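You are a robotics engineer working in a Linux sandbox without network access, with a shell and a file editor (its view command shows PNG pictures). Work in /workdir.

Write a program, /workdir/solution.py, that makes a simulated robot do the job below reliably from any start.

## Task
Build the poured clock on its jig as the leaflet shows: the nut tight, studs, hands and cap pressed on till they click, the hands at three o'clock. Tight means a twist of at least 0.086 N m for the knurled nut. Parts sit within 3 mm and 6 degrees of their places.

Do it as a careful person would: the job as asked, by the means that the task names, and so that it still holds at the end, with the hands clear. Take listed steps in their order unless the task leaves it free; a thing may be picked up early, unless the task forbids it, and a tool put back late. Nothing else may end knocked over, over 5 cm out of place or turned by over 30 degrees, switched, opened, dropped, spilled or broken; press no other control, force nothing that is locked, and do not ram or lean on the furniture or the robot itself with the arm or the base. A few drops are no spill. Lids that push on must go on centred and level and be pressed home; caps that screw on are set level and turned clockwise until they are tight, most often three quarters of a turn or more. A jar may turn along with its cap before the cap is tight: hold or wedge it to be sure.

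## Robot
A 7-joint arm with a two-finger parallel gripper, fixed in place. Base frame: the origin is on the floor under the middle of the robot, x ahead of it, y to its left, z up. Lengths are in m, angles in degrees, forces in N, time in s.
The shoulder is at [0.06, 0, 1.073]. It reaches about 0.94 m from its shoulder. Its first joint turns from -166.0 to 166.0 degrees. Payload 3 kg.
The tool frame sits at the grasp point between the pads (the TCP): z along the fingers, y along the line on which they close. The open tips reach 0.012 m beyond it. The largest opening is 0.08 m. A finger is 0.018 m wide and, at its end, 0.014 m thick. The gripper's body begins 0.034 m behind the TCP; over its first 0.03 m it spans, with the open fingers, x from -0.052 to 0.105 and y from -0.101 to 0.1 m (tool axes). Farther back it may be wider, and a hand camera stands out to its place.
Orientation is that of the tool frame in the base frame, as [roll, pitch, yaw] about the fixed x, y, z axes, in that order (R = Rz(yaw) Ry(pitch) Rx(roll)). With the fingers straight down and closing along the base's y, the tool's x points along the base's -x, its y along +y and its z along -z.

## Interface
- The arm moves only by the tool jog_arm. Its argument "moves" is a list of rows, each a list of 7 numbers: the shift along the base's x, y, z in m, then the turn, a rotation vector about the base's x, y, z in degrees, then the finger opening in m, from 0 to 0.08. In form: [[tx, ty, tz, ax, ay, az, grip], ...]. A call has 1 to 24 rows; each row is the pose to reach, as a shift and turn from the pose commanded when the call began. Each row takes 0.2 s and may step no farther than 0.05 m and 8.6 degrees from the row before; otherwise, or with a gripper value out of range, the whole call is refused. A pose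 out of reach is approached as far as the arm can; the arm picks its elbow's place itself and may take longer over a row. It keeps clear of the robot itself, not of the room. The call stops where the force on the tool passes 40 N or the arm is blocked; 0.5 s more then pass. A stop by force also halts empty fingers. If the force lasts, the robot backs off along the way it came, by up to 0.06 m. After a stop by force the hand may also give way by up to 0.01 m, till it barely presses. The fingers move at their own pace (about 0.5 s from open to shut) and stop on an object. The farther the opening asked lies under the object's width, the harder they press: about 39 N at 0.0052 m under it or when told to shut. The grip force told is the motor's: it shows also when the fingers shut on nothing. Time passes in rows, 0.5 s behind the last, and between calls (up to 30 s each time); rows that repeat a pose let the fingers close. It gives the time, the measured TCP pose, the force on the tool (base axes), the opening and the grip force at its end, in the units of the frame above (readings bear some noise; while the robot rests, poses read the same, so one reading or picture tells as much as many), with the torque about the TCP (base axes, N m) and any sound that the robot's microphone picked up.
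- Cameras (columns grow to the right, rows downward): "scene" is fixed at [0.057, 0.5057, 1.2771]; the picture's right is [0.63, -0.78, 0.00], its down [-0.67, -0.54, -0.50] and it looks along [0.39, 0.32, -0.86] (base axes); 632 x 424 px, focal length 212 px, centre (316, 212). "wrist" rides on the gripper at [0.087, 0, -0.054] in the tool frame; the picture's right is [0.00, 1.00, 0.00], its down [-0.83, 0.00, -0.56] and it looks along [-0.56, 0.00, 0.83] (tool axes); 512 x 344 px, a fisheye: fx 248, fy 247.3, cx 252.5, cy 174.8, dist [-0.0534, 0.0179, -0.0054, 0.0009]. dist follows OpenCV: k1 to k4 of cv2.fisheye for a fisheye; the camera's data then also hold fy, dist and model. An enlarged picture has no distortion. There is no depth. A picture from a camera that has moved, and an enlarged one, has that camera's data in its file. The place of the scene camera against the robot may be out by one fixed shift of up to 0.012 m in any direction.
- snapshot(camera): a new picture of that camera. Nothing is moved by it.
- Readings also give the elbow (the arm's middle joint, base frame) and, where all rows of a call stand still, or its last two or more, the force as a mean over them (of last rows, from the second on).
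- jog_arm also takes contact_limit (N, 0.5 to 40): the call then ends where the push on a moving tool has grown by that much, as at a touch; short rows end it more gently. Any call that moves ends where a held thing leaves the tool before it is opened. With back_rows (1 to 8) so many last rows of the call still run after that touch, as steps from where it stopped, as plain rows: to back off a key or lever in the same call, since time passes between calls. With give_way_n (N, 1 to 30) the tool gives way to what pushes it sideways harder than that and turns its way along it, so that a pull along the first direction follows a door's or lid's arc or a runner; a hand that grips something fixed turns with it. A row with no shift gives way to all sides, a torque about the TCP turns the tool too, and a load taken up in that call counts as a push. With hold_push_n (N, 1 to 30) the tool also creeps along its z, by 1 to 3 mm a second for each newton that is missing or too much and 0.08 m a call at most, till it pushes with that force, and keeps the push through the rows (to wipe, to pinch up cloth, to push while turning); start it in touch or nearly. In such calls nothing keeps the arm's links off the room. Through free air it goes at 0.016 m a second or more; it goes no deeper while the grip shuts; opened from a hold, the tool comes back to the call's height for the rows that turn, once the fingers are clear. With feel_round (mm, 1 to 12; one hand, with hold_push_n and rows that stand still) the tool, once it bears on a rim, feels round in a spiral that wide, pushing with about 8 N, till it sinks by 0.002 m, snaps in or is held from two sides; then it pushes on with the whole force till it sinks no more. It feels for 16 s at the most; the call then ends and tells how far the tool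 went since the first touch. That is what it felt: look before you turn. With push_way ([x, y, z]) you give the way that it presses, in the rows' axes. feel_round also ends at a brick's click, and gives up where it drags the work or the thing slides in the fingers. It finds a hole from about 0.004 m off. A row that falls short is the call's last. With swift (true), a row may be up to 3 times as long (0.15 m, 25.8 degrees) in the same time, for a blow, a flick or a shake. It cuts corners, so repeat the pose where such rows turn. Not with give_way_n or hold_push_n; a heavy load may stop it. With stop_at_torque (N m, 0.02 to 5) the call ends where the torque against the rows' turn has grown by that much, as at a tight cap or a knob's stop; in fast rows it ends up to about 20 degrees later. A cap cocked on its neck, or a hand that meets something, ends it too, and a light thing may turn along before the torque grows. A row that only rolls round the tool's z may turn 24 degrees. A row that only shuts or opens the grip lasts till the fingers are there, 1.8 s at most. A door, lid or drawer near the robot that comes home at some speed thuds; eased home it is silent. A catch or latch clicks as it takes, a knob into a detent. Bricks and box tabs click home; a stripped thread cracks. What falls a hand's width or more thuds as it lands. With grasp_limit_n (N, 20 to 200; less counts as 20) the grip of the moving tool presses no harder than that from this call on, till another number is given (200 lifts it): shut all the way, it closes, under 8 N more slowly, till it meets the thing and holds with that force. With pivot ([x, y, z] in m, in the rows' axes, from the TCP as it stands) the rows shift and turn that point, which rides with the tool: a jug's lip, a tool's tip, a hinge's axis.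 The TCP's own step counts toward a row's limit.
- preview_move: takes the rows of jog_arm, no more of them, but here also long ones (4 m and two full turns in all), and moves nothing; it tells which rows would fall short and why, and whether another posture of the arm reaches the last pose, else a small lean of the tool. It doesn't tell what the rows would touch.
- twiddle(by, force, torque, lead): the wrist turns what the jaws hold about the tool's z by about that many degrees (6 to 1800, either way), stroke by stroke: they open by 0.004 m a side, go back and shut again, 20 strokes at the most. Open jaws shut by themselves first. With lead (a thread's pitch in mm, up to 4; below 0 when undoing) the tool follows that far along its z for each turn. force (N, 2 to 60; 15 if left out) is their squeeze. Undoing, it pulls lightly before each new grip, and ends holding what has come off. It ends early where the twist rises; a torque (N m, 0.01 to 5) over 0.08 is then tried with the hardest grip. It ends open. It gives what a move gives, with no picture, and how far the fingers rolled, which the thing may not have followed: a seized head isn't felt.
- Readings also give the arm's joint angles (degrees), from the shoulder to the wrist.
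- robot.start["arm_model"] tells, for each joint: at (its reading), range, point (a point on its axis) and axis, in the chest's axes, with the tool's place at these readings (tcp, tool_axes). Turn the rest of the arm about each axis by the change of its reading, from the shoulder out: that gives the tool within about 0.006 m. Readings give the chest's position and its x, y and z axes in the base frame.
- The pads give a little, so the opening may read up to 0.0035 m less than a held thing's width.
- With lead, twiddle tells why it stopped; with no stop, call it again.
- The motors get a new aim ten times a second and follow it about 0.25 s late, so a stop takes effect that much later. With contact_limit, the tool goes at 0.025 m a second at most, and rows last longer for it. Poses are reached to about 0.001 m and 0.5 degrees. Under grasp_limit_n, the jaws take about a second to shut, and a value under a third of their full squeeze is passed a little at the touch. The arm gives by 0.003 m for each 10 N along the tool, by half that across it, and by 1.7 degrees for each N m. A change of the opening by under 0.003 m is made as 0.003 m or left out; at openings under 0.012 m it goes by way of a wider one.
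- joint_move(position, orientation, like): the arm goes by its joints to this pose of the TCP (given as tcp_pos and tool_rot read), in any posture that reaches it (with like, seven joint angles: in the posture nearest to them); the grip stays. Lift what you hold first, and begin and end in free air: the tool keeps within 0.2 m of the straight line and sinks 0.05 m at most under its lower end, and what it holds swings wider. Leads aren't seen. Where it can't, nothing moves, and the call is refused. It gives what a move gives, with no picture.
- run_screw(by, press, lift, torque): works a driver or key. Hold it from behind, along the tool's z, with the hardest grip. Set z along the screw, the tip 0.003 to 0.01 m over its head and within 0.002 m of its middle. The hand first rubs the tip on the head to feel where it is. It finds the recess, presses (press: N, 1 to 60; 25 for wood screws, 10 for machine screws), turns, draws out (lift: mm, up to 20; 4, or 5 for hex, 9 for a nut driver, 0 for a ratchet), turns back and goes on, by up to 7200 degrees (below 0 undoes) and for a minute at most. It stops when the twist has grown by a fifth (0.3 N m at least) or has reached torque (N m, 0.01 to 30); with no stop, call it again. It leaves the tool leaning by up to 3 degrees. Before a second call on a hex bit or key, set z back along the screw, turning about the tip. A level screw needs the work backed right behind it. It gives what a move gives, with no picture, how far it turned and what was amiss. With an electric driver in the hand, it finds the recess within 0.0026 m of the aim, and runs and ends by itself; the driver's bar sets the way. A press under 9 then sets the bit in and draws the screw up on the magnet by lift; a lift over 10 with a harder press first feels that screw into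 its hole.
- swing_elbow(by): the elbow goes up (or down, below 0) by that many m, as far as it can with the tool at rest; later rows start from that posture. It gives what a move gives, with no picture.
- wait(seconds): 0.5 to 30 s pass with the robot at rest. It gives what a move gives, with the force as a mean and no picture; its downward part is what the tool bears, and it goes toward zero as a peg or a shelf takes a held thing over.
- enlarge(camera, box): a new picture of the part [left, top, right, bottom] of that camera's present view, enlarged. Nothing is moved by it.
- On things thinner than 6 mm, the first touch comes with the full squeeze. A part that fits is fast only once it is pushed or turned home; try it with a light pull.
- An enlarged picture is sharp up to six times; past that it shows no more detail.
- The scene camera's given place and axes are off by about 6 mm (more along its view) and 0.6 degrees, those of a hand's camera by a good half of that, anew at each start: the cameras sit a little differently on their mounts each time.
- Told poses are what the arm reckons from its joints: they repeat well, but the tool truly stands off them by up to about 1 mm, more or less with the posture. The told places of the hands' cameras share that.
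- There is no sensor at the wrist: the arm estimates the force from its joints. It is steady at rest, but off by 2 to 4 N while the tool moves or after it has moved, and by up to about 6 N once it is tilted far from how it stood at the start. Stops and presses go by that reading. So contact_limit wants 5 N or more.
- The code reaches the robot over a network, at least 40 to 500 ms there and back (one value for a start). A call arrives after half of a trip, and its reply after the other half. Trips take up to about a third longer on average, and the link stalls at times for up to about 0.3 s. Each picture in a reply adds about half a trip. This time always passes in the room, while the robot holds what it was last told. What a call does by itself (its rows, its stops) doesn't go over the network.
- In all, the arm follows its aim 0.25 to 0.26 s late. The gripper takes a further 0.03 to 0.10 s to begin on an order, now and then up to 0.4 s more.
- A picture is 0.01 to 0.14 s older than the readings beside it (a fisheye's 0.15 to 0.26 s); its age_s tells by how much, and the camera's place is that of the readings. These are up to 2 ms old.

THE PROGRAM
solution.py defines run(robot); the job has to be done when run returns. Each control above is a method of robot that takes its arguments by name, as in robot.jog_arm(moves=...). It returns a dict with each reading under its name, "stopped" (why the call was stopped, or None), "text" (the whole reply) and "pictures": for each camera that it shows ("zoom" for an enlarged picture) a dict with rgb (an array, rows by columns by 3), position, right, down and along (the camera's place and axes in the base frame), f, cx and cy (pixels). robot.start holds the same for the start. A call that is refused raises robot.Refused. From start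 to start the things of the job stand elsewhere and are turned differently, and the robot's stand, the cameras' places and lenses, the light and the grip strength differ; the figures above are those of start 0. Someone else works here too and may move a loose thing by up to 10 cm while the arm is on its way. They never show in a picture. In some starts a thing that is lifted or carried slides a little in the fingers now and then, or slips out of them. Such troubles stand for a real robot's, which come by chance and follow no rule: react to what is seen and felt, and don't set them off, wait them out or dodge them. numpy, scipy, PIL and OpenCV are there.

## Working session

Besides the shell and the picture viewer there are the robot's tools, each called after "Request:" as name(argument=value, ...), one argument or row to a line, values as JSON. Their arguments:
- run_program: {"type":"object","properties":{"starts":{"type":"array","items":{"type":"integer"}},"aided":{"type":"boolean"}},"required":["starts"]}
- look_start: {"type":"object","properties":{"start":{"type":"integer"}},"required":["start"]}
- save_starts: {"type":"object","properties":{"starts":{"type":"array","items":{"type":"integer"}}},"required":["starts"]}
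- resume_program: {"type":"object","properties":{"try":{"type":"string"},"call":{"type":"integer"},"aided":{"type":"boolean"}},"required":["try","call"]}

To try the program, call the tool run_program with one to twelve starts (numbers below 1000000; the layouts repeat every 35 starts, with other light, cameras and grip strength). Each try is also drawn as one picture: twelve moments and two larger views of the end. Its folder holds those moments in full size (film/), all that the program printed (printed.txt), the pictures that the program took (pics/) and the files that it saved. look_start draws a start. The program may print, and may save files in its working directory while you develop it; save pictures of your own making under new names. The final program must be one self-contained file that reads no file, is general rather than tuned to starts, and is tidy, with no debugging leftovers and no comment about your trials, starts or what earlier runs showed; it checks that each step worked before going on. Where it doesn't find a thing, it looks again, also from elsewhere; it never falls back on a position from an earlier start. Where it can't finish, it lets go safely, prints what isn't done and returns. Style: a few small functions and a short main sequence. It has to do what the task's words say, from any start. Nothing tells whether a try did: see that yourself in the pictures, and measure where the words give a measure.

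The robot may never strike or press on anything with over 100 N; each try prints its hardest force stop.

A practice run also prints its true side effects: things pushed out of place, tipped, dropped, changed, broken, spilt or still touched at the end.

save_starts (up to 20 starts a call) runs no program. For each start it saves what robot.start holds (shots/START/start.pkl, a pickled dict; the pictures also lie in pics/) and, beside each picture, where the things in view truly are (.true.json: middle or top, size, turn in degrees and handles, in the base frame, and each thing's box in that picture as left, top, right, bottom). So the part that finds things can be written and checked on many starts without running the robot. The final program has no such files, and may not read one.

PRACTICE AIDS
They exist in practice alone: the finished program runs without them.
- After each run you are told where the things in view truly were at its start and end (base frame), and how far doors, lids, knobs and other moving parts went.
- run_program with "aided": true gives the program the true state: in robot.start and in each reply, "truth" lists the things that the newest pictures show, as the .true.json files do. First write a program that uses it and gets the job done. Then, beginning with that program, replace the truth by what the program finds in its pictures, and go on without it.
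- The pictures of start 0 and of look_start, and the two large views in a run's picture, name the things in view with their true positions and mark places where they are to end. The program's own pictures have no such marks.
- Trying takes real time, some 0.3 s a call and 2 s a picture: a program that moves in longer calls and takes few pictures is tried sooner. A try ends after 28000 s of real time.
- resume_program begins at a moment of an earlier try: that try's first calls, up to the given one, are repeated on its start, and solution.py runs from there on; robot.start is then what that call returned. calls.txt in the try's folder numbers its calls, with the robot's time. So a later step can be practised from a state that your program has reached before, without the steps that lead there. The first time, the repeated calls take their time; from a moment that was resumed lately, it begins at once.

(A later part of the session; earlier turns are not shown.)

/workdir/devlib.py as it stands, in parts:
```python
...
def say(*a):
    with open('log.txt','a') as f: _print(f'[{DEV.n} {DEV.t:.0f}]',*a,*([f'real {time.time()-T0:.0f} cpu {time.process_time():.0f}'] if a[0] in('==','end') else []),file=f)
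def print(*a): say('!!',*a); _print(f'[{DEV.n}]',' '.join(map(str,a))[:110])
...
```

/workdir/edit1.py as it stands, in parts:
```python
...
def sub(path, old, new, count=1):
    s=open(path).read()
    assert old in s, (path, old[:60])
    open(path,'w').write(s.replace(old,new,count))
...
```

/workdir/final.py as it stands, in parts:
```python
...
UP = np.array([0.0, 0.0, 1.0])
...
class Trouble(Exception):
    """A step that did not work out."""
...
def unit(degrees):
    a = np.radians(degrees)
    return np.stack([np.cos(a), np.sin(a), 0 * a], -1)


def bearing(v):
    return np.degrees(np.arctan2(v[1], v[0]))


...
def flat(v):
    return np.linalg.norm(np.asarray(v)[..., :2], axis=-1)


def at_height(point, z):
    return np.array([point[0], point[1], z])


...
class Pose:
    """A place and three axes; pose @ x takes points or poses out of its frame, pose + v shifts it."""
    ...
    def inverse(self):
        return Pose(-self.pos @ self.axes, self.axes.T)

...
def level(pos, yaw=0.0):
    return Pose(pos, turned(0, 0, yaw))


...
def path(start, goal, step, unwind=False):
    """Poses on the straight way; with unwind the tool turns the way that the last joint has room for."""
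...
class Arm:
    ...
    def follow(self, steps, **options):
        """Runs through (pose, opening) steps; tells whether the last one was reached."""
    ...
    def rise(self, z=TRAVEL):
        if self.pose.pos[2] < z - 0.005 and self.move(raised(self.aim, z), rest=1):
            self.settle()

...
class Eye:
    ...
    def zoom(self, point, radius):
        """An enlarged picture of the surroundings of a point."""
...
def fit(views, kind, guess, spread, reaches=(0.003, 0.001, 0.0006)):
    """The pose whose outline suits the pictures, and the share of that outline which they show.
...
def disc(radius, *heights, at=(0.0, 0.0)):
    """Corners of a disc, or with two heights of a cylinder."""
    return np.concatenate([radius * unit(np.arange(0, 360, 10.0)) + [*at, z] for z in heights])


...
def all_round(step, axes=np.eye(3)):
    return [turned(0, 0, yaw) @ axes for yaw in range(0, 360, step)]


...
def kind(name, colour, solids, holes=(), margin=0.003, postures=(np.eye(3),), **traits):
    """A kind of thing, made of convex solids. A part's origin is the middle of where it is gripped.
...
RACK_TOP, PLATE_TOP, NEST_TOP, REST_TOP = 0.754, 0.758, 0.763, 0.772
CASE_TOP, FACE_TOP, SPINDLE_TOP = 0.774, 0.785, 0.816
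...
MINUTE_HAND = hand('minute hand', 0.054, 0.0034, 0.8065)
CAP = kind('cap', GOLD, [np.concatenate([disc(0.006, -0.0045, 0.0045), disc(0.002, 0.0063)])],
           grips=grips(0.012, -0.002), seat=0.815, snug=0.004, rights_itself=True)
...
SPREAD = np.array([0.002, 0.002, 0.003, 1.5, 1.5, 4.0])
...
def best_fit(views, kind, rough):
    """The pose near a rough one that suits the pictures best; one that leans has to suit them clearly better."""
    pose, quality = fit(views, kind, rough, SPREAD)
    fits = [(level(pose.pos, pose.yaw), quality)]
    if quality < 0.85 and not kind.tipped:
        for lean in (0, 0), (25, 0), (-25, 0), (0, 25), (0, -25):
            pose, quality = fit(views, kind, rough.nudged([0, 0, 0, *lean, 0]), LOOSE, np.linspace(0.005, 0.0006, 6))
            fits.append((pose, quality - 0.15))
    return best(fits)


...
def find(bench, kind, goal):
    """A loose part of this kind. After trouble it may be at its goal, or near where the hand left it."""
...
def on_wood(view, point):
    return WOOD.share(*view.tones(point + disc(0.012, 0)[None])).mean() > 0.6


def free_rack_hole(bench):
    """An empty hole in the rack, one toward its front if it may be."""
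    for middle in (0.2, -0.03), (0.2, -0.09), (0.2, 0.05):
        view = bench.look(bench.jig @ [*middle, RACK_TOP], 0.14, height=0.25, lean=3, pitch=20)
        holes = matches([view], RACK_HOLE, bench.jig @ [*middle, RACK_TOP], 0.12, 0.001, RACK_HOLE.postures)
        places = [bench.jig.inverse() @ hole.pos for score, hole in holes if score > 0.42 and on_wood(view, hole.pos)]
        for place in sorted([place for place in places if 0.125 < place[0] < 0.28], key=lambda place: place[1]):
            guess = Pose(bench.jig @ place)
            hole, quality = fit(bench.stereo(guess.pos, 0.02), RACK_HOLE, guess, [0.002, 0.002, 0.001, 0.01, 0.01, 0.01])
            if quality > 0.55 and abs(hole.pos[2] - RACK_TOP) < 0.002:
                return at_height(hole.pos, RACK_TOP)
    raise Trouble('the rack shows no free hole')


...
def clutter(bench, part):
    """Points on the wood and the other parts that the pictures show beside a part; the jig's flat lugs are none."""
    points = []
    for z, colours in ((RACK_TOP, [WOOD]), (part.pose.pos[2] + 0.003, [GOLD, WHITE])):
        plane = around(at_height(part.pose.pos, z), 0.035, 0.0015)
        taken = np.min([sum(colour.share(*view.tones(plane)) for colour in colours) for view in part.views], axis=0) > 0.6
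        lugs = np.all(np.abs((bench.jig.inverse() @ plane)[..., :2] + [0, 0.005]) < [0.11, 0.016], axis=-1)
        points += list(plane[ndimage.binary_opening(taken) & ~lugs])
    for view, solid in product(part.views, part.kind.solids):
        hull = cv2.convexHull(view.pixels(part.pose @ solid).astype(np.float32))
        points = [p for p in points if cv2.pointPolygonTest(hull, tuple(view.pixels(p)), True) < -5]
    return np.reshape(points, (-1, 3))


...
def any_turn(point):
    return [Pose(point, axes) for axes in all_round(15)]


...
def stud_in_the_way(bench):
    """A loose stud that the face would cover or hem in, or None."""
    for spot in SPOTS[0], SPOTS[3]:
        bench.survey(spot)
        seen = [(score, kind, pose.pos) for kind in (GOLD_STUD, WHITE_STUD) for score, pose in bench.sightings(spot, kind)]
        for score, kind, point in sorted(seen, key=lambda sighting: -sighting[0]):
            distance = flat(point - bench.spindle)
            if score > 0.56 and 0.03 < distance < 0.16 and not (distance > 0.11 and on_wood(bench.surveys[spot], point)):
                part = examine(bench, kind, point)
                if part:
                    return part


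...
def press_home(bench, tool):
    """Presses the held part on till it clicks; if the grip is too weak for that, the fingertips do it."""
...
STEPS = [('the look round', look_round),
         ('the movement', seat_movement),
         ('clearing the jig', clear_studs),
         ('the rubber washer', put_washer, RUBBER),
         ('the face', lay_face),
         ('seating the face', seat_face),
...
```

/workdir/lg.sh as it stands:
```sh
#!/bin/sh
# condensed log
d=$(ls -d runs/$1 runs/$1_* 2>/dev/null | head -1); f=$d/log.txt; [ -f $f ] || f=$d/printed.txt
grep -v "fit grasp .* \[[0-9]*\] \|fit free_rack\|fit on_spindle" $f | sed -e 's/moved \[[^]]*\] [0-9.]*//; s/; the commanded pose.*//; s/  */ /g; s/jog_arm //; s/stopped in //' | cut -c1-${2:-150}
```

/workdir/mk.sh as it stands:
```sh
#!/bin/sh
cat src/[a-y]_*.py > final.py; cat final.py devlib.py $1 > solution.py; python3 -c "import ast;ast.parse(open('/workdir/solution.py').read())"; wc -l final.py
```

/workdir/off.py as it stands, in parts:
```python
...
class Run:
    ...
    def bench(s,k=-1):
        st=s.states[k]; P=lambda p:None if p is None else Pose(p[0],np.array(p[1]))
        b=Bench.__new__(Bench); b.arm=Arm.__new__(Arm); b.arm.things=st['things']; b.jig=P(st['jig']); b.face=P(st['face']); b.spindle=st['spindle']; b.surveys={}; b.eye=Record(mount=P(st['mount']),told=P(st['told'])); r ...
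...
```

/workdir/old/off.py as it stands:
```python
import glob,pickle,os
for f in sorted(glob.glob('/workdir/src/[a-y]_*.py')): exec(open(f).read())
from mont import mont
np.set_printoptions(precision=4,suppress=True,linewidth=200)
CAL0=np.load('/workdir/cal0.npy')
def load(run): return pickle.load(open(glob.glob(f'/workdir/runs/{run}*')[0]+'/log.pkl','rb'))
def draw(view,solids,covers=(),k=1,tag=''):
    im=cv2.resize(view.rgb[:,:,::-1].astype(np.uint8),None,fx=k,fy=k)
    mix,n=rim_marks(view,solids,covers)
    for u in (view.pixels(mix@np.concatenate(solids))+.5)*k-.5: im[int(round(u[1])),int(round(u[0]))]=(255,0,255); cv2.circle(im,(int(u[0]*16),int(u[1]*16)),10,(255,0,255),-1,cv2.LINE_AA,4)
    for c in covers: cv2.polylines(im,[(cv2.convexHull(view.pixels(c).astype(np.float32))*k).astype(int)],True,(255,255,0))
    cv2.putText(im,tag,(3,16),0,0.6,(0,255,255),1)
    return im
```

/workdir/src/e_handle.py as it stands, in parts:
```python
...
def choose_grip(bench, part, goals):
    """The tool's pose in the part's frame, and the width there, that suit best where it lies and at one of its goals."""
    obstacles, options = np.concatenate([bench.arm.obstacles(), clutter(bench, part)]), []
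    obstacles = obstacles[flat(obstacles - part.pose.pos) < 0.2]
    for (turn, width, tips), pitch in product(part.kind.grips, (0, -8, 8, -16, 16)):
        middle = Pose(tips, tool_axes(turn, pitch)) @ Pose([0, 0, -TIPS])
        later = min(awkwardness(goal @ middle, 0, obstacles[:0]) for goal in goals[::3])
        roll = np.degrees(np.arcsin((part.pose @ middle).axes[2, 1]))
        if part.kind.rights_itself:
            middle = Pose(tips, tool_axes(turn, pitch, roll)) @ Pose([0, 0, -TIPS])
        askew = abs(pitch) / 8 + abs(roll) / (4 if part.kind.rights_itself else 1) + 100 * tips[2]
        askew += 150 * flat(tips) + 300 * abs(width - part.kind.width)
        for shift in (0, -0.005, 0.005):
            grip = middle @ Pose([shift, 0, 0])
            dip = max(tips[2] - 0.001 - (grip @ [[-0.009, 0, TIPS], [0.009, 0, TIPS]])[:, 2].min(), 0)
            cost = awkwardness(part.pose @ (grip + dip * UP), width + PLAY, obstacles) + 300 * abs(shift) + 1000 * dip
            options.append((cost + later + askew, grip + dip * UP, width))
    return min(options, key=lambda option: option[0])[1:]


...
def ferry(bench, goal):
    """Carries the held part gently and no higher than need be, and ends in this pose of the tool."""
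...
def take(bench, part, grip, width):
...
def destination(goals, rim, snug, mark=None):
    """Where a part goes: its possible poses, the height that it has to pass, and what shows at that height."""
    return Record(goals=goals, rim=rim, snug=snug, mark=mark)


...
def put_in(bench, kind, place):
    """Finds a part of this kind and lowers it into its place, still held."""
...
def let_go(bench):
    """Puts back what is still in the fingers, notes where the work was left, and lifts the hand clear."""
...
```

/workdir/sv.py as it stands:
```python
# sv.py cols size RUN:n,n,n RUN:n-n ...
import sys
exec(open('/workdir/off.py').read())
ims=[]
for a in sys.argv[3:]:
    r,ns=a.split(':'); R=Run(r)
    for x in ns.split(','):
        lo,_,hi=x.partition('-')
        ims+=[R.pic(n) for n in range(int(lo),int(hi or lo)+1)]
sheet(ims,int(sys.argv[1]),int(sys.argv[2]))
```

```bash
cd /workdir && cp -r src old/src_039 && cat edit1.py && cat > ed43.py <<'E'
from edit1 import *
sub(C,"disc(0.002, 0.0063)","disc(0.002, 0.007)")
sub(D,'''    """The pose near a rough one that suits the pictures best; one that leans has to suit them clearly better."""
    pose, quality = fit(views, kind, rough, SPREAD)
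    fits = [(level(pose.pos, pose.yaw), quality)]
    if quality < 0.85 and not kind.tipped:
''','''    """The pose near a rough one that suits the pictures best; one that leans has to suit them clearly better."""
    fits = [fit(views, kind, rough, SPREAD)]
    if kind.tipped and fits[0][1] < 0.9:
        fits += [fit(views, kind, rough @ Pose(axes=axes), SPREAD * [1, 1, 1, 1, 1, 3], (0.003, 0.002, 0.001, 0.0006))
                 for axes in all_round(30)]
    fits = [(level(pose.pos, pose.yaw), quality) for pose, quality in fits]
    if not kind.tipped and fits[0][1] < 0.85:
''')
sub(D,'''def free_rack_hole(bench):''','''def on_lugs(bench, points):
    """Tells which points lie in the band across the jig that holds its two flat grey lugs."""
    return np.all(np.abs((bench.jig.inverse() @ points)[..., :2] + [0, 0.005]) < [0.11, 0.016], axis=-1)


def free_rack_hole(bench):''')
sub(D,'''        lugs = np.all(np.abs((bench.jig.inverse() @ plane)[..., :2] + [0, 0.005]) < [0.11, 0.016], axis=-1)
        points += list(plane[ndimage.binary_opening(taken) & ~lugs])''','''        points += list(plane[ndimage.binary_opening(taken) & ~on_lugs(bench, plane)])''')
sub(D,"beside a part; the jig's flat lugs are none.","beside a part.")
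sub(F,'''            distance = flat(point - bench.spindle)
            if score > 0.56 and 0.03 < distance < 0.16 and not (distance > 0.11 and on_wood(bench.surveys[spot], point)):
''','''            distance, least = flat(point - bench.spindle), 0.56 if on_lugs(bench, point) or point[2] > REST_TOP else 0.42
            if score > least and 0.03 < distance < 0.16 and not (distance > 0.11 and on_wood(bench.surveys[spot], point)):
''')
E
python3 ed43.py && cat devlib.py | head -120
```

```text
import re
def sub(path, old, new, count=1):
    s=open(path).read()
    assert old in s, (path, old[:60])
    open(path,'w').write(s.replace(old,new,count))
def block(path, start, end, new):
    s=open(path).read(); i=s.index(start); j=s.index(end,i) if end else len(s)
    open(path,'w').write(s[:i]+new+s[j:])
A,B,C,D,E,F=[f'/workdir/src/{n}.py' for n in 'a_base b_see c_kit d_find e_handle f_steps'.split()]


# ================= development hooks
import pickle,sys,traceback,time
T0=time.time()
np.set_printoptions(precision=4,suppress=True,linewidth=200)
DEV=Record(step=0,n=0,pic=0,t=0,truth=[],bench=None,views=[])
KNOWN={'time_s','tcp_pos','tool_rot','force','moment','opening','grip_force','joint angles','elbow','stopped','text','pictures','truth','mean force','chest position','chest axes',"joints allow a turn about the tool's z of",'arm_model','stops so far'}
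_print=print
def say(*a):
    with open('log.txt','a') as f: _print(f'[{DEV.n} {DEV.t:.0f}]',*a,*([f'real {time.time()-T0:.0f} cpu {time.process_time():.0f}'] if a[0] in('==','end') else []),file=f)
def print(*a): say('!!',*a); _print(f'[{DEV.n}]',' '.join(map(str,a))[:110])
class Spy:
    def __init__(s,robot): 
        s._r=robot; s.start=dict(robot.start); s.Refused=robot.Refused
        if 'wrist' not in s.start.get('pictures',{}): s.start['pictures']=robot.snapshot(camera='wrist')['pictures']
        s.start.setdefault('arm_model',{'range':[0]*6+[[-209,119]]})
    def __getattr__(s,k):
        f=getattr(s._r,k)
        def g(**kw):
            r=f(**kw); DEV.n+=1; DEV.t=r.get('time_s',DEV.t)
            if r.get('truth') is not None: DEV.truth=r['truth']
            x={k:v for k,v in r.items() if k not in KNOWN and not k.startswith('stopped in')}
            if k not in('snapshot','enlarge') and (r['stopped'] or x or kw.get('contact_limit',0)>30): say('   #',k,r.get('tcp_pos'),'F',r.get('force'),'w',r.get('opening'),(r['stopped'] or '').replace('the force on the tool changed by as much as was asked','touch')[:70],x or '')
            return r
        return g
def _wrap(name,before=None,after=None):
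    f=globals()[name]
    def g(*a,**k):
        if before: before(*a,**k)
        r=f(*a,**k)
        if after: after(r,*a,**k)
        return r
    g.__name__=name; globals()[name]=g
_enl=Eye.enlarge
def _enlarge(s,box):
    v=_enl(s,box); DEV.pic+=1; v.n=DEV.pic; fr=sys._getframe(1); names=[]
    while fr and len(names)<3:
        if fr.f_code.co_name not in('g','zoom','look','stereo','<listcomp>','persist'): names.append(fr.f_code.co_name)
        fr=fr.f_back
    p=dict(v.picture); p['rgb']=cv2.imencode('.jpg',p['rgb'],[cv2.IMWRITE_JPEG_QUALITY,95,cv2.IMWRITE_JPEG_SAMPLING_FACTOR,cv2.IMWRITE_JPEG_SAMPLING_FACTOR_444])[1]
    with open('views.pkl','ab') as f: pickle.dump(dict(n=v.n,call=DEV.n,tag='/'.join(names),picture=p,camera=(v.camera.pos,v.camera.axes),tool=(v.tool.pos,v.tool.axes),table=v.table,truth=DEV.truth),f)
    return v
Eye.enlarge=_enlarge
def _truth(kind,pose):
    c=[x for x in DEV.truth if kind.name.split()[0] in x['name'] and kind.name.split()[-1] in x['name'] and flat(np.array(x['centre'])-pose.pos)<0.04]
    if not c: return ''
    x=min(c,key=lambda x:flat(np.array(x['centre'])-pose.pos)); return f"| true {np.round((np.array(x['centre'])-pose.pos)*1e3,1)} yaw {x['yaw']} tilt {x['tilt']} z {x['foot_top_z']}"
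def _fit(r,views,kind,guess,*a):
    who=sys._getframe(2).f_code.co_name
    if who.startswith('<') or who=='best_fit': return
    d=guess.inverse()@r[0]
    with open('fits.pkl','ab') as f: pickle.dump(dict(who=who,views=[v.n for v in views],kind=kind.name,solids=kind.solids,guess=(guess.pos,guess.axes),pose=(r[0].pos,r[0].axes),q=r[1]),f)
    say('  fit',who,kind.name+(f'({kind.tipped})' if kind.tipped else ''),[v.n for v in views],r[0].pos,f'yaw {r[0].yaw:.1f} tilt {r[0].tilt():.1f} q {r[1]:.2f} moved',np.round((r[0].pos-guess.pos)*1e3,1),f'{guess.apart(r[0])[1]:.1f}',_truth(kind,r[0]))
_wrap('fit',after=_fit)
def _best(r,views,kind,guess):
    if r[1]<0.55: return
    with open('fits.pkl','ab') as f: pickle.dump(dict(who='examine',views=[v.n for v in views],kind=kind.name,solids=kind.solids,guess=(guess.pos,guess.axes),pose=(r[0].pos,r[0].axes),q=r[1]),f)
    say('  fit examine',kind.name,kind.tipped,[v.n for v in views],r[0].pos,f'yaw {r[0].yaw:.1f} tilt {r[0].tilt():.1f} q {r[1]:.2f}',_truth(kind,r[0]))
_wrap('best_fit',after=_best)
def _grip(r,bench,part,goals):
    g,w=r; t=part.pose@g
    say('  grip at',np.round(bench.jig.inverse()@part.pose.pos,3),'yaw',round(wrap(attitude(t)[2]-bench.jig.yaw-90)),'lean',round(flat(attitude(t))),'shift',round(g.inverse().pos[0]*1e3),'tips',round((g@[0,0,TIPS])[2]*1e3,1),'w',round(w,4),'clear',np.round(clearances(t,w+PLAY,np.array([p for p in np.concatenate([bench.arm.obstacles(),clutter(bench,part)]) if p[2]>t.pos[2]-TIPS-0.0005]))*1e3),'over',round(overreach(t)*1e3))
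_wrap("take",before=lambda b,part,g,w:_grip((g,w),b,part,None))
_wrap('take_aim',after=lambda r,b,*a:say('  held',b.held.hold.pos*1e3,'w',b.arm.opening,b.arm.reply['grip_force'],'aim-pose',(b.arm.aim.pos-b.arm.pose.pos)*1e3,[round(x) for x in b.arm.reply['joint angles']]))
_wrap('lower',after=lambda r,b,*a:say('  lowered: tool-goal',(b.arm.pose.pos-r.pos)*1e3,'F',b.arm.reply['force']))
_wrap('press',after=lambda r,arm,t:say('  pressed',r,(arm.pose.pos-t.pos)*1e3))
_wrap('touch',after=lambda r,*a:say('  touch',round(r*1e3,1)))
_wrap('on_spindle',after=lambda r,b,k,g:say('  on_spindle',k.name,r and ((r.pose.pos-g.pos)*1e3,round(wrap(r.pose.yaw-g.yaw),1),round(fit(r.views,k,r.pose,SPREAD)[1],2),_truth(k,r.pose))))
_wrap('calibrate',after=lambda r,b:say('  mount',(b.eye.told.inverse()@b.eye.mount).pos*1e3,b.eye.told.apart(b.eye.mount)[1]))
_wrap('find_leaflet',after=lambda r,b:say('  leaflet',b.jig.inverse()@b.arm.things['leaflet'][[0,-1]].ravel()[[0,1,2]].reshape(3),len(b.arm.things['leaflet'])/26*.008))
_wrap('guide',after=lambda r,arm,*a:say('  guide',[round(x) for x in arm.reply['joint angles']],arm.reply['force'],arm.opening))
def _state(b):
    S=lambda p:None if p is None else (p.pos.tolist(),p.axes.tolist())
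    with open('states.pkl','ab') as f: pickle.dump(dict(call=DEV.n,jig=S(b.jig),face=S(b.face),spindle=b.spindle,mount=S(b.eye.mount),told=S(b.eye.told),table=b.eye.table,things=b.arm.things,fitted=b.fitted,sag=b.sag,step=DEV.step),f)
for _n in ('look_round','clear_studs','stand_up','seat_movement','put_washer','lay_face','seat_face','measure_face','start_nut','tighten_nut','set_stud','measure_dial','set_hand','set_cap'):
    _wrap(_n,before=lambda b,*a,_n=_n:(say('==',_n,*[getattr(x,'name',x if isinstance(x,int) else '') for x in a]),_state(b)))
def _relink():
    for i,s in enumerate(STEPS): STEPS[i]=tuple(globals()[x.__name__] if callable(x) else x for x in s)
_relink()
_run=run
def run(robot):
    try: _run(Spy(robot))
    except Exception: traceback.print_exc(file=sys.stdout)
    say('end')
_str=Arm.straighten
def _straighten(s):
    j=s.reply['joint angles']; _str(s)
    if abs(j[2])>45: say('  straighten',j,s.reply['joint angles'])
Arm.straighten=_straighten
```

```bash
cd /workdir && cat > x_cap.py <<'E'

# ---- cap and nut drop test
import random
def drop_trial(bench, kind, k):
    arm=bench.arm; rng=random.Random(int(abs(bench.jig.pos[0]*1e6))+k)
    seat=at_height(bench.spindle, 0.815 if kind is CAP else 0.7978)
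    place=destination(any_turn(seat), SPINDLE_TOP, kind.snug)
    if not bench.held:
        part=find(bench,kind,seat); take(bench,part,*choose_grip(bench,part,place.goals))
    else: arm.rise(0.85)
    a=bench.jig@np.array([0.33,rng.uniform(-.12,0),0]); u=rng.uniform(0.15,0.75)
    p=at_height(a+u*(bench.spindle-a),0.82); goal=Pose(p,arm.aim.axes)
    ferry(bench,Pose(at_height(p+0.04*unit(bearing(a-bench.spindle)),0.82),arm.aim.axes))
    ps=path(arm.aim,goal+-0.03*unit(bearing(a-bench.spindle)),0.015); w=bench.held.width+0.005
    say('DROP',kind.name,np.round(bench.jig.inverse()@p,3))
    arm.follow([(q,w) for q in ps+ps[-1:]*2]); arm.opening=0; let_go(bench)
    for attempt in range(3):
        try:
            put_in(bench,kind,place); print('OK',kind.name,k,attempt); bench.eye.zoom(seat,0.03); return
        except Trouble as t: print('trouble',t); let_go(bench)
    raise Trouble('lost')
def trials(bench):
    try:
        for k in range(3): drop_trial(bench,CAP,k)
        press_home(bench,bench.arm.aim); print('cap clicked')
    except Trouble as t: print('GAVE UP',t)
STEPS[:]=STEPS[:2]+[('trials',trials)]
E
./mk.sh x_cap.py
```

```text
1366 final.py
```

Request:
run_program(
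  starts=[0,1,5,9,12,17],
  aided=true,
)

```text
start 0: the program ran to its end; ended at 592 s after 281 calls; force stops 0; side effects: none; picture: runs/040_start0/film.png
truly, at the start (base frame, m): clock movement middle [0.196, 0.361, 0.769], turned 120.0 degrees; heart clock face middle [0.145, 0.674, 0.776], turned -61.0 degrees; rubber washer middle [0.422, 0.179, 0.758], turned 131.0 degrees; brass washer middle [0.461, 0.133, 0.758], turned 131.0 degrees; gold hour stud middle [0.373, 0.443, 0.752], turned -68.0 degrees; gold hour stud middle [0.424, 0.426, 0.748], turned -3.0 degrees; gold hour stud middle [0.381, 0.284, 0.755], turned 138.0 degrees; gold hour stud middle [0.406, 0.261, 0.755], turned 138.0 degrees; white hour stud middle [0.411, 0.461, 0.748], turned 143.0 degrees; white hour stud middle [0.379, 0.33, 0.755], turned 138.0 degrees; white hour stud middle [0.403, 0.308, 0.755], turned 138.0 degrees; white hour stud middle [0.428, 0.286, 0.755], turned 138.0 degrees; white hour stud middle [0.516, 0.438, 0.748], turned -48.0 degrees; white hour stud middle [0.505, 0.496, 0.748], turned -2.0 degrees; white hour stud middle [0.557, 0.446, 0.748], turned 76.0 degrees; white hour stud middle [0.45, 0.311, 0.755], turned 138.0 degrees
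truly, at the end (base frame, m): clock movement middle [0.315, 0.527, 0.787], turned -46.0 degrees; heart clock face middle [0.145, 0.674, 0.776], turned -61.0 degrees; rubber washer middle [0.422, 0.179, 0.758], turned 131.0 degrees; brass washer middle [0.461, 0.133, 0.758], turned 131.0 degrees; gold hour stud middle [0.373, 0.443, 0.752], turned -68.0 degrees; gold hour stud middle [0.424, 0.426, 0.748], turned -3.0 degrees; gold hour stud middle [0.381, 0.284, 0.755], turned 138.0 degrees; gold hour stud middle [0.406, 0.261, 0.755], turned 138.0 degrees; white hour stud middle [0.411, 0.461, 0.748], turned 143.0 degrees; white hour stud middle [0.379, 0.33, 0.755], turned 138.0 degrees; white hour stud middle [0.403, 0.308, 0.755], turned 138.0 degrees; white hour stud middle [0.428, 0.285, 0.755], turned 135.0 degrees; white hour stud middle [0.516, 0.438, 0.748], turned -48.0 degrees; white hour stud middle [0.505, 0.496, 0.748], turned -2.0 degrees; white hour stud middle [0.557, 0.446, 0.748], turned 76.0 degrees; white hour stud middle [0.45, 0.311, 0.755], turned 138.0 degrees
[135] trouble it slipped out of the fingers
[188] OK cap 0 1
[249] OK cap 1 0
[273] OK cap 2 0
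[278] cap clicked

start 1: the program ran to its end; ended at 706 s after 372 calls; force stops 0; side effects: none; picture: runs/040_start1/film.png
truly, at the start (base frame, m): clock movement middle [0.283, 0.473, 0.769], turned -103.0 degrees; heart clock face middle [0.114, 0.82, 0.776], turned -63.0 degrees; rubber washer middle [0.441, 0.384, 0.758], turned 146.0 degrees; brass washer middle [0.491, 0.351, 0.758], turned 146.0 degrees; gold hour stud middle [0.349, 0.624, 0.752], turned -108.0 degrees; gold hour stud middle [0.328, 0.538, 0.748], turned -94.0 degrees; gold hour stud middle [0.416, 0.534, 0.755], turned 135.0 degrees; gold hour stud middle [0.439, 0.511, 0.755], turned 135.0 degrees; knurled nut middle [0.469, 0.426, 0.761], turned 146.0 degrees; hour hand middle [0.506, 0.461, 0.76], turned -34.0 degrees; minute hand middle [0.578, 0.472, 0.76], turned -34.0 degrees; centre cap middle [0.519, 0.392, 0.763], turned 146.0 degrees
truly, at the end (base frame, m): clock movement middle [0.279, 0.703, 0.787], turned -45.0 degrees; heart clock face middle [0.114, 0.82, 0.776], turned -63.0 degrees; rubber washer middle [0.441, 0.384, 0.758], turned 146.0 degrees; brass washer middle [0.491, 0.351, 0.758], turned 146.0 degrees; gold hour stud middle [0.349, 0.624, 0.752], turned -108.0 degrees; gold hour stud middle [0.328, 0.538, 0.748], turned -94.0 degrees; gold hour stud middle [0.416, 0.534, 0.755], turned 135.0 degrees; gold hour stud middle [0.439, 0.511, 0.755], turned 135.0 degrees; white hour stud middle [0.393, 0.604, 0.755], turned 135.0 degrees; white hour stud middle [0.416, 0.581, 0.755], turned 135.0 degrees; white hour stud middle [0.439, 0.558, 0.755], turned 135.0 degrees; white hour stud middle [0.463, 0.534, 0.755], turned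 135.0 degrees; white hour stud middle [0.42, 0.707, 0.748], turned 77.0 degrees; white hour stud middle [0.46, 0.716, 0.748], turned 103.0 degrees; white hour stud middle [0.452, 0.665, 0.748], turned 135.0 degrees; white hour stud middle [0.526, 0.595, 0.748], turned 111.0 degrees
[95] OK cap 0 0
[183] trouble no cap was found
[274] trouble no cap was found
[369] trouble no cap was found
[370] GAVE UP lost

start 5: the program ran to its end; ended at 442 s after 230 calls; force stops 0; side effects: none; picture: runs/040_start5/film.png
truly, at the start (base frame, m): clock movement middle [0.192, 0.476, 0.769], turned 17.0 degrees; heart clock face middle [0.063, 0.765, 0.776], turned -48.0 degrees; rubber washer middle [0.42, 0.262, 0.758], turned 126.0 degrees; brass washer middle [0.455, 0.214, 0.758], turned 126.0 degrees; gold hour stud middle [0.379, 0.471, 0.755], turned 131.0 degrees; gold hour stud middle [0.401, 0.447, 0.755], turned 131.0 degrees; gold hour stud middle [0.423, 0.422, 0.755], turned 131.0 degrees; gold hour stud middle [0.444, 0.397, 0.755], turned 131.0 degrees; white hour stud middle [0.405, 0.665, 0.748], turned -121.0 degrees; white hour stud middle [0.483, 0.536, 0.748], turned 45.0 degrees; white hour stud middle [0.522, 0.518, 0.748], turned -63.0 degrees; white hour stud middle [0.545, 0.491, 0.748], turned 66.0 degrees; white hour stud middle [0.474, 0.615, 0.748], turned -6.0 degrees; white hour stud middle [0.453, 0.637, 0.748], turned -139.0 degrees; white hour stud middle [0.523, 0.572, 0.748], turned 167.0 degrees; knurled nut middle [0.46, 0.292, 0.761], turned 126.0 degrees
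truly, at the end (base frame, m): clock movement middle [0.314, 0.598, 0.787], turned -45.0 degrees; heart clock face middle [0.063, 0.765, 0.776], turned -48.0 degrees; rubber washer middle [0.42, 0.262, 0.758], turned 126.0 degrees; gold hour stud middle [0.379, 0.471, 0.755], turned 131.0 degrees; gold hour stud middle [0.401, 0.447, 0.755], turned 131.0 degrees; gold hour stud middle [0.423, 0.422, 0.755], turned 131.0 degrees; gold hour stud middle [0.444, 0.397, 0.755], turned 131.0 degrees; white hour stud middle [0.405, 0.665, 0.748], turned -121.0 degrees; white hour stud middle [0.483, 0.536, 0.748], turned 45.0 degrees; white hour stud middle [0.522, 0.518, 0.748], turned -63.0 degrees; white hour stud middle [0.545, 0.491, 0.748], turned 66.0 degrees; white hour stud middle [0.474, 0.615, 0.748], turned -6.0 degrees; white hour stud middle [0.453, 0.637, 0.748], turned -139.0 degrees; white hour stud middle [0.523, 0.572, 0.748], turned 167.0 degrees; white hour stud middle [0.616, 0.45, 0.748], turned -180.0 degrees; knurled nut middle [0.46, 0.292, 0.761], turned 126.0 degrees
[128] OK cap 0 0
[146] trouble it is no longer where it was
[165] OK cap 1 1
[222] OK cap 2 0
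[227] cap clicked

start 9: the program ran to its end; ended at 243 s after 150 calls; force stops 0; side effects: none; picture: runs/040_start9/film.png
truly, at the start (base frame, m): clock movement middle [0.147, 0.443, 0.769], turned 146.0 degrees; heart clock face middle [0.112, 0.683, 0.776], turned -43.0 degrees; rubber washer middle [0.435, 0.231, 0.758], turned 136.0 degrees; brass washer middle [0.478, 0.189, 0.758], turned 136.0 degrees; gold hour stud middle [0.399, 0.493, 0.748], turned -77.0 degrees; gold hour stud middle [0.304, 0.361, 0.755], turned 100.0 degrees; gold hour stud middle [0.309, 0.328, 0.755], turned 100.0 degrees; gold hour stud middle [0.315, 0.296, 0.755], turned 100.0 degrees; white hour stud middle [0.436, 0.518, 0.748], turned -143.0 degrees; white hour stud middle [0.45, 0.552, 0.748], turned -102.0 degrees; white hour stud middle [0.505, 0.435, 0.748], turned -125.0 degrees; white hour stud middle [0.44, 0.428, 0.748], turned 67.0 degrees; white hour stud middle [0.444, 0.591, 0.748], turned 131.0 degrees; white hour stud middle [0.369, 0.372, 0.755], turned 100.0 degrees; white hour stud middle [0.375, 0.339, 0.755], turned 100.0 degrees; white hour stud middle [0.551, 0.49, 0.748], turned 51.0 degrees
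truly, at the end (base frame, m): clock movement middle [0.279, 0.562, 0.787], turned -45.0 degrees; heart clock face middle [0.112, 0.683, 0.776], turned -43.0 degrees; rubber washer middle [0.435, 0.231, 0.758], turned 136.0 degrees; gold hour stud middle [0.399, 0.493, 0.748], turned -77.0 degrees; gold hour stud middle [0.304, 0.361, 0.755], turned 99.0 degrees; gold hour stud middle [0.309, 0.328, 0.755], turned 99.0 degrees; gold hour stud middle [0.315, 0.296, 0.755], turned 99.0 degrees; white hour stud middle [0.436, 0.518, 0.748], turned -143.0 degrees; white hour stud middle [0.45, 0.552, 0.748], turned -102.0 degrees; white hour stud middle [0.505, 0.435, 0.748], turned -125.0 degrees; white hour stud middle [0.44, 0.428, 0.748], turned 67.0 degrees; white hour stud middle [0.444, 0.591, 0.748], turned 131.0 degrees; white hour stud middle [0.369, 0.372, 0.755], turned 99.0 degrees; white hour stud middle [0.375, 0.339, 0.755], turned 99.0 degrees; white hour stud middle [0.551, 0.49, 0.748], turned 51.0 degrees; knurled nut middle [0.469, 0.267, 0.761], turned 136.0 degrees
[96] OK cap 0 0
[119] OK cap 1 0
[142] OK cap 2 0
[147] cap clicked

start 12: the program ran to its end; ended at 360 s after 187 calls; force stops 0; side effects: none; picture: runs/040_start12/film.png
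truly, at the start (base frame, m): clock movement middle [-0.002, 0.697, 0.769], turned 64.0 degrees; heart clock face middle [0.146, 0.796, 0.776], turned -47.0 degrees; rubber washer middle [0.382, 0.247, 0.758], turned 138.0 degrees; brass washer middle [0.426, 0.207, 0.758], turned 138.0 degrees; gold hour stud middle [0.348, 0.49, 0.755], turned 130.0 degrees; gold hour stud middle [0.369, 0.465, 0.755], turned 130.0 degrees; gold hour stud middle [0.39, 0.439, 0.755], turned 130.0 degrees; gold hour stud middle [0.411, 0.414, 0.755], turned 130.0 degrees; white hour stud middle [0.404, 0.616, 0.748], turned -153.0 degrees; white hour stud middle [0.495, 0.559, 0.748], turned 24.0 degrees; white hour stud middle [0.484, 0.591, 0.748], turned -139.0 degrees; white hour stud middle [0.437, 0.435, 0.755], turned 130.0 degrees; white hour stud middle [0.42, 0.67, 0.748], turned -142.0 degrees; white hour stud middle [0.42, 0.507, 0.755], turned 130.0 degrees; white hour stud middle [0.468, 0.621, 0.748], turned -14.0 degrees; white hour stud middle [0.536, 0.535, 0.748], turned 147.0 degrees
truly, at the end (base frame, m): clock movement middle [0.279, 0.632, 0.787], turned -45.0 degrees; heart clock face middle [0.146, 0.796, 0.776], turned -47.0 degrees; rubber washer middle [0.382, 0.247, 0.758], turned 138.0 degrees; brass washer middle [0.426, 0.207, 0.758], turned 138.0 degrees; gold hour stud middle [0.347, 0.491, 0.755], turned 130.0 degrees; gold hour stud middle [0.368, 0.466, 0.755], turned 130.0 degrees; gold hour stud middle [0.39, 0.44, 0.755], turned 130.0 degrees; gold hour stud middle [0.411, 0.415, 0.755], turned 130.0 degrees; white hour stud middle [0.404, 0.616, 0.748], turned -153.0 degrees; white hour stud middle [0.495, 0.559, 0.748], turned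 24.0 degrees; white hour stud middle [0.484, 0.591, 0.748], turned -139.0 degrees; white hour stud middle [0.436, 0.436, 0.755], turned 130.0 degrees; white hour stud middle [0.42, 0.67, 0.748], turned -142.0 degrees; white hour stud middle [0.419, 0.508, 0.755], turned 130.0 degrees; white hour stud middle [0.468, 0.621, 0.748], turned -14.0 degrees; white hour stud middle [0.536, 0.535, 0.748], turned 147.0 degrees
[110] OK cap 0 0
[133] OK cap 1 0
[152] trouble the fingers met something
[167] trouble the fingers met something
[183] trouble the fingers met something
[185] GAVE UP lost

start 17: the program ran to its end; ended at 327 s after 186 calls; force stops 0; side effects: none; picture: runs/040_start17/film.png
truly, at the start (base frame, m): clock movement middle [0.168, 0.56, 0.769], turned -135.0 degrees; heart clock face middle [0.078, 0.813, 0.776], turned -58.0 degrees; rubber washer middle [0.373, 0.331, 0.758], turned 130.0 degrees; brass washer middle [0.412, 0.286, 0.758], turned 130.0 degrees; gold hour stud middle [0.297, 0.571, 0.748], turned 83.0 degrees; gold hour stud middle [0.356, 0.612, 0.747], turned 45.0 degrees; gold hour stud middle [0.325, 0.465, 0.748], turned -166.0 degrees; gold hour stud middle [0.439, 0.511, 0.755], turned 135.0 degrees; white hour stud middle [0.375, 0.758, 0.748], turned -110.0 degrees; white hour stud middle [0.416, 0.581, 0.755], turned 135.0 degrees; white hour stud middle [0.439, 0.558, 0.755], turned 135.0 degrees; white hour stud middle [0.46, 0.705, 0.748], turned 41.0 degrees; white hour stud middle [0.403, 0.675, 0.748], turned 130.0 degrees; white hour stud middle [0.463, 0.581, 0.755], turned 135.0 degrees; white hour stud middle [0.483, 0.661, 0.748], turned 34.0 degrees; knurled nut middle [0.411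, 0.364, 0.761], turned 130.0 degrees
truly, at the end (base frame, m): clock movement middle [0.279, 0.704, 0.787], turned -45.0 degrees; heart clock face middle [0.078, 0.813, 0.776], turned -58.0 degrees; rubber washer middle [0.373, 0.331, 0.758], turned 130.0 degrees; gold hour stud middle [0.297, 0.571, 0.748], turned 83.0 degrees; gold hour stud middle [0.356, 0.612, 0.747], turned 45.0 degrees; gold hour stud middle [0.325, 0.465, 0.748], turned -166.0 degrees; gold hour stud middle [0.44, 0.511, 0.755], turned 135.0 degrees; white hour stud middle [0.375, 0.758, 0.748], turned -110.0 degrees; white hour stud middle [0.416, 0.581, 0.755], turned 135.0 degrees; white hour stud middle [0.44, 0.558, 0.755], turned 135.0 degrees; white hour stud middle [0.529, 0.594, 0.748], turned -125.0 degrees; white hour stud middle [0.46, 0.705, 0.748], turned 41.0 degrees; white hour stud middle [0.403, 0.675, 0.748], turned 130.0 degrees; white hour stud middle [0.463, 0.581, 0.755], turned 135.0 degrees; white hour stud middle [0.483, 0.661, 0.748], turned 34.0 degrees; knurled nut middle [0.411, 0.364, 0.761], turned 130.0 degrees
[99] OK cap 0 0
[156] OK cap 1 0
[180] OK cap 2 0
[183] cap clicked
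```

```bash
cd /workdir; ./lg.sh 040_start1 | awk -F'[][ ]' '$2>=95 && $2<=190' | cut -c1-150 | head -30; ./lg.sh 040_start12 | awk -F'[][ ]' '$2>=133' | cut -c1-170 | head -24;  ./lg.sh 040_start5 | awk -F'[][ ]' '$2>=128 && $2<=160' | cut -c1-170 | head -12
```

```text
[95 204] lowered: tool-goal [-0.0163 0.6489 1.0595] F [0.7, 0.4, 4.5]
[95 204] !! OK cap 0 0
[98 211] DROP cap [ 0.175 -0.023 0.82 ]
[109 227] fit examine gold stud 0 [38, 39] [0.3279 0.5377 0.7515] yaw 0.0 tilt 0.0 q 0.99 | true [ 0.1 0.3 -3.5] yaw -94.0 tilt 0 z [0.74, 0.756]
[109 227] fit examine gold stud 50 [38, 39] [0.3278 0.5379 0.7514] yaw 3.4 tilt 0.0 q 0.72 | true [ 0.2 0.1 -3.4] yaw -94.0 tilt 0 z [0.74, 0.756]
[113 234] fit examine gold stud 0 [40, 41] [0.4158 0.5343 0.7588] yaw 0.1 tilt 0.0 q 0.82 | true [ 0.2 -0.3 -3.8] yaw 135.0 tilt 0 z [0.747, 0.763]
[113 234] fit examine cap 0 [40, 41] [0.4048 0.5268 0.7588] yaw 0.1 tilt 0.0 q 0.72 | true [0.2 0.2 1.2] yaw 147.0 tilt 0 z [0.754, 0.766]
[113 234] fit examine gold stud 50 [40, 41] [0.4158 0.5343 0.7587] yaw 75.6 tilt 0.0 q 0.62 | true [ 0.2 -0.3 -3.7] yaw 135.0 tilt 0 z [0.747, 0.763]
[117 242] fit examine gold stud 0 [42, 43] [0.348 0.6245 0.7553] yaw 0.0 tilt 0.0 q 0.99 | true [ 1. -0.5 -3.3] yaw -108.0 tilt 0 z [0.744, 0.76]
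[117 242] fit examine gold stud 50 [42, 43] [0.3477 0.6246 0.7554] yaw 2.0 tilt 0.0 q 0.72 | true [ 1.3 -0.6 -3.4] yaw -108.0 tilt 0 z [0.744, 0.76]
[125 255] fit examine gold stud 0 [46, 47] [0.4393 0.5107 0.7589] yaw 0.1 tilt 0.0 q 1.00 | true [-0.3 0.3 -3.9] yaw 135.0 tilt 0 z [0.747, 0.763]
[125 255] fit examine gold stud 50 [46, 47] [0.439 0.5107 0.7589] yaw 2.5 tilt 0.0 q 0.73 | true [ 0. 0.3 -3.9] yaw 135.0 tilt 0 z [0.747, 0.763]
[141 282] fit examine gold stud 0 [54, 55] [0.4162 0.5345 0.7578] yaw 0.0 tilt 0.0 q 0.84 | true [-0.2 -0.5 -2.8] yaw 135.0 tilt 0 z [0.747, 0.763]
[141 282] fit examine cap 0 [54, 55] [0.405 0.5268 0.7579] yaw -0.0 tilt 0.0 q 0.69 | true [-0. 0.2 2.1] yaw 147.0 tilt 0 z [0.754, 0.766]
[141 282] fit examine gold stud 50 [54, 55] [0.416 0.5341 0.7579] yaw 82.8 tilt 0.0 q 0.65 | true [ 0. -0.1 -2.9] yaw 135.0 tilt 0 z [0.747, 0.763]
[183 357] !! trouble no cap was found
[133 258] lowered: tool-goal [-0.2755 -0.1041 0.8442] F [-1.3, 0.0, 1.4]
[133 258] !! OK cap 1 0
[136 265] DROP cap [ 0.232 -0.011 0.82 ]
[147 280] fit examine cap 0 [53, 54] [0.4624 0.4251 0.7467] yaw -1.6 tilt 18.6 q 0.56 
[147 280] fit examine cap 90 [53, 54] [0.462 0.4257 0.747 ] yaw 127.2 tilt 0.0 q 0.79 
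[147 280] == stand_up real 344 cpu 32
[149 285] grip at [ 0.275 -0.007 0.747] yaw 82 lean 8 shift -3 tips -3.7 w 0.012 clear [ -0. 10. 37. 44. 102.] over -199
[151 290] fit grasp cap(90) [53, 54, 56] [0.4623 0.4258 0.7461] yaw 126.4 tilt 0.1 q 0.85 
[152 293] # [0.4658, 0.4204, 0.7655] F [0.0, -1.3, 0.8] w 0.0202 row 9: touch
[152 293] !! trouble the fingers met something
[162 307] fit examine cap 90 [59, 60] [0.4622 0.4257 0.7462] yaw 127.1 tilt 0.0 q 0.80 
[162 307] == stand_up real 377 cpu 35
[164 313] grip at [ 0.275 -0.007 0.746] yaw 82 lean 8 shift -3 tips -3.7 w 0.012 clear [ -5. 9. 36. 43. 101.] over -199
[166 317] fit grasp cap(90) [59, 60, 62] [0.4623 0.4258 0.7462] yaw 126.6 tilt 0.4 q 0.90 
[167 320] # [0.4661, 0.4212, 0.7654] F [0.2, -0.9, 2.0] w 0.0202 row 9: touch
[167 320] !! trouble the fingers met something
[177 335] fit examine cap 0 [65, 66] [0.4625 0.425 0.7466] yaw -1.5 tilt 18.2 q 0.59 
[177 335] fit examine cap 90 [65, 66] [0.4621 0.4256 0.7466] yaw 125.4 tilt 0.0 q 0.81 
[177 335] == stand_up real 410 cpu 39
[179 340] grip at [ 0.275 -0.007 0.747] yaw 171 lean 0 shift 0 tips 3.2 w 0.009 clear [ -4. 15. 42. 49. 104.] over -197
[182 348] fit grasp cap(90) [65, 66, 68] [0.4625 0.4258 0.7456] yaw 126.8 tilt 0.5 q 0.81 
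[183 352] # [0.463, 0.4256, 0.767] F [0.5, -1.2, -0.4] w 0.0173 row 13: touch
[183 352] !! trouble the fingers met something
[185 356] !! GAVE UP lost
[128 251] lowered: tool-goal [0.0787 0.1854 0.6689] F [0.4, 0.8, 4.5]
[128 251] !! OK cap 0 0
[132 259] DROP cap [ 0.236 -0.066 0.82 ]
[138 270] straighten [-5.6, 41.3, 70.8, 93.2, -31.4, 93.0, 25.9] [46.9, 19.8, 1.7, 94.9, 0.4, 85.3, 3.3]
[144 276] fit examine cap 0 [47, 48] [0.446 0.3441 0.7445] yaw -0.1 tilt 0.0 q 0.99 
[144 276] fit examine cap 90 [47, 48] [0.4459 0.3431 0.7473] yaw -99.9 tilt 0.0 q 0.60 
[144 276] grip at [ 0.272 -0.076 0.744] yaw 0 lean 0 shift 0 tips -2.0 w 0.012 clear [10. 8. 35. 42. 97.] over -262
[146 282] fit grasp cap [47, 48, 49] [0.446 0.3442 0.7444] yaw -0.1 tilt 0.4 q 0.51 
[146 282] !! trouble it is no longer where it was
[156 296] fit examine cap 0 [52, 53] [0.389 0.401 0.7448] yaw -0.0 tilt 0.0 q 0.99 
[156 296] fit examine cap 90 [52, 53] [0.389 0.4 0.7473] yaw -98.0 tilt 0.0 q 0.60 
[156 296] grip at [ 0.192 -0.076 0.745] yaw 0 lean 0 shift 0 tips -2.0 w 0.012 clear [11. 9. 32. 43. 69.] over -260
```

```bash
cd /workdir && python3 sv.py 4 380 040_start1:40,41 040_start12:53,54,56,68 040_start5:48,49
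```

```text
(no output)
```

View /workdir/pics/m.png

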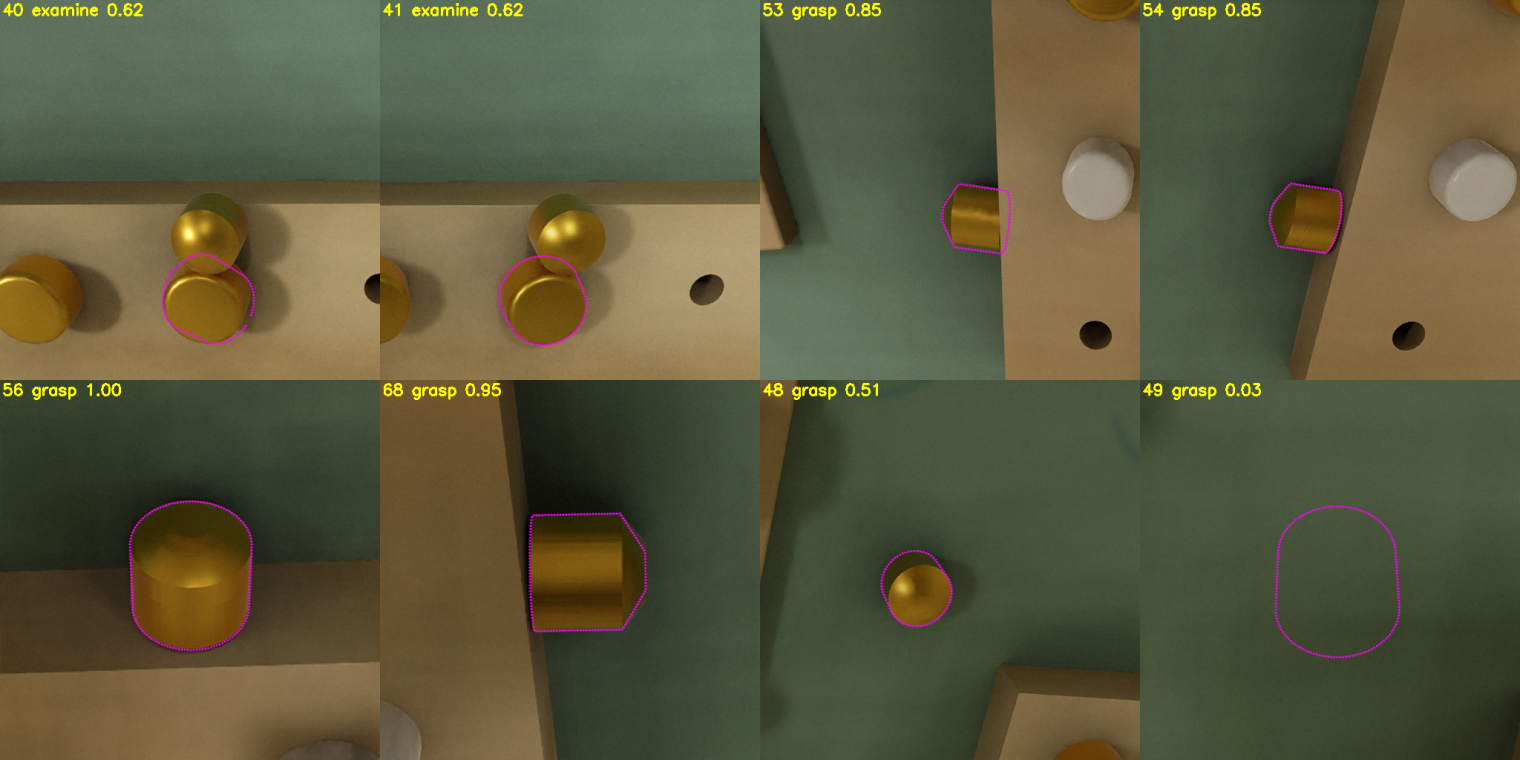

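```bash
cd /workdir && cat > ed44.py <<'E'
from edit1 import *
sub(E,"        for shift in (0, -0.005, 0.005):\n","        for shift in (0, -0.005, 0.005) + (-0.008, 0.008) * bool(part.kind.tipped):\n")
E
python3 ed44.py; ./mk.sh; ls runs | grep '^03[6-9]' | sed 's/_start/ /' | awk '{a[$1]=a[$1]" "($2%35)} END{for(k in a) print k, a[k]}' | sort
```

```text
1366 final.py
036  8
037  0 1 3 4 6 9 13 17 5 12 15 16
038  20 21 22 23 24 25 26 27 28 29 30 31
039  22 23 32 33 34 0 1 9 21 24 26 27
```

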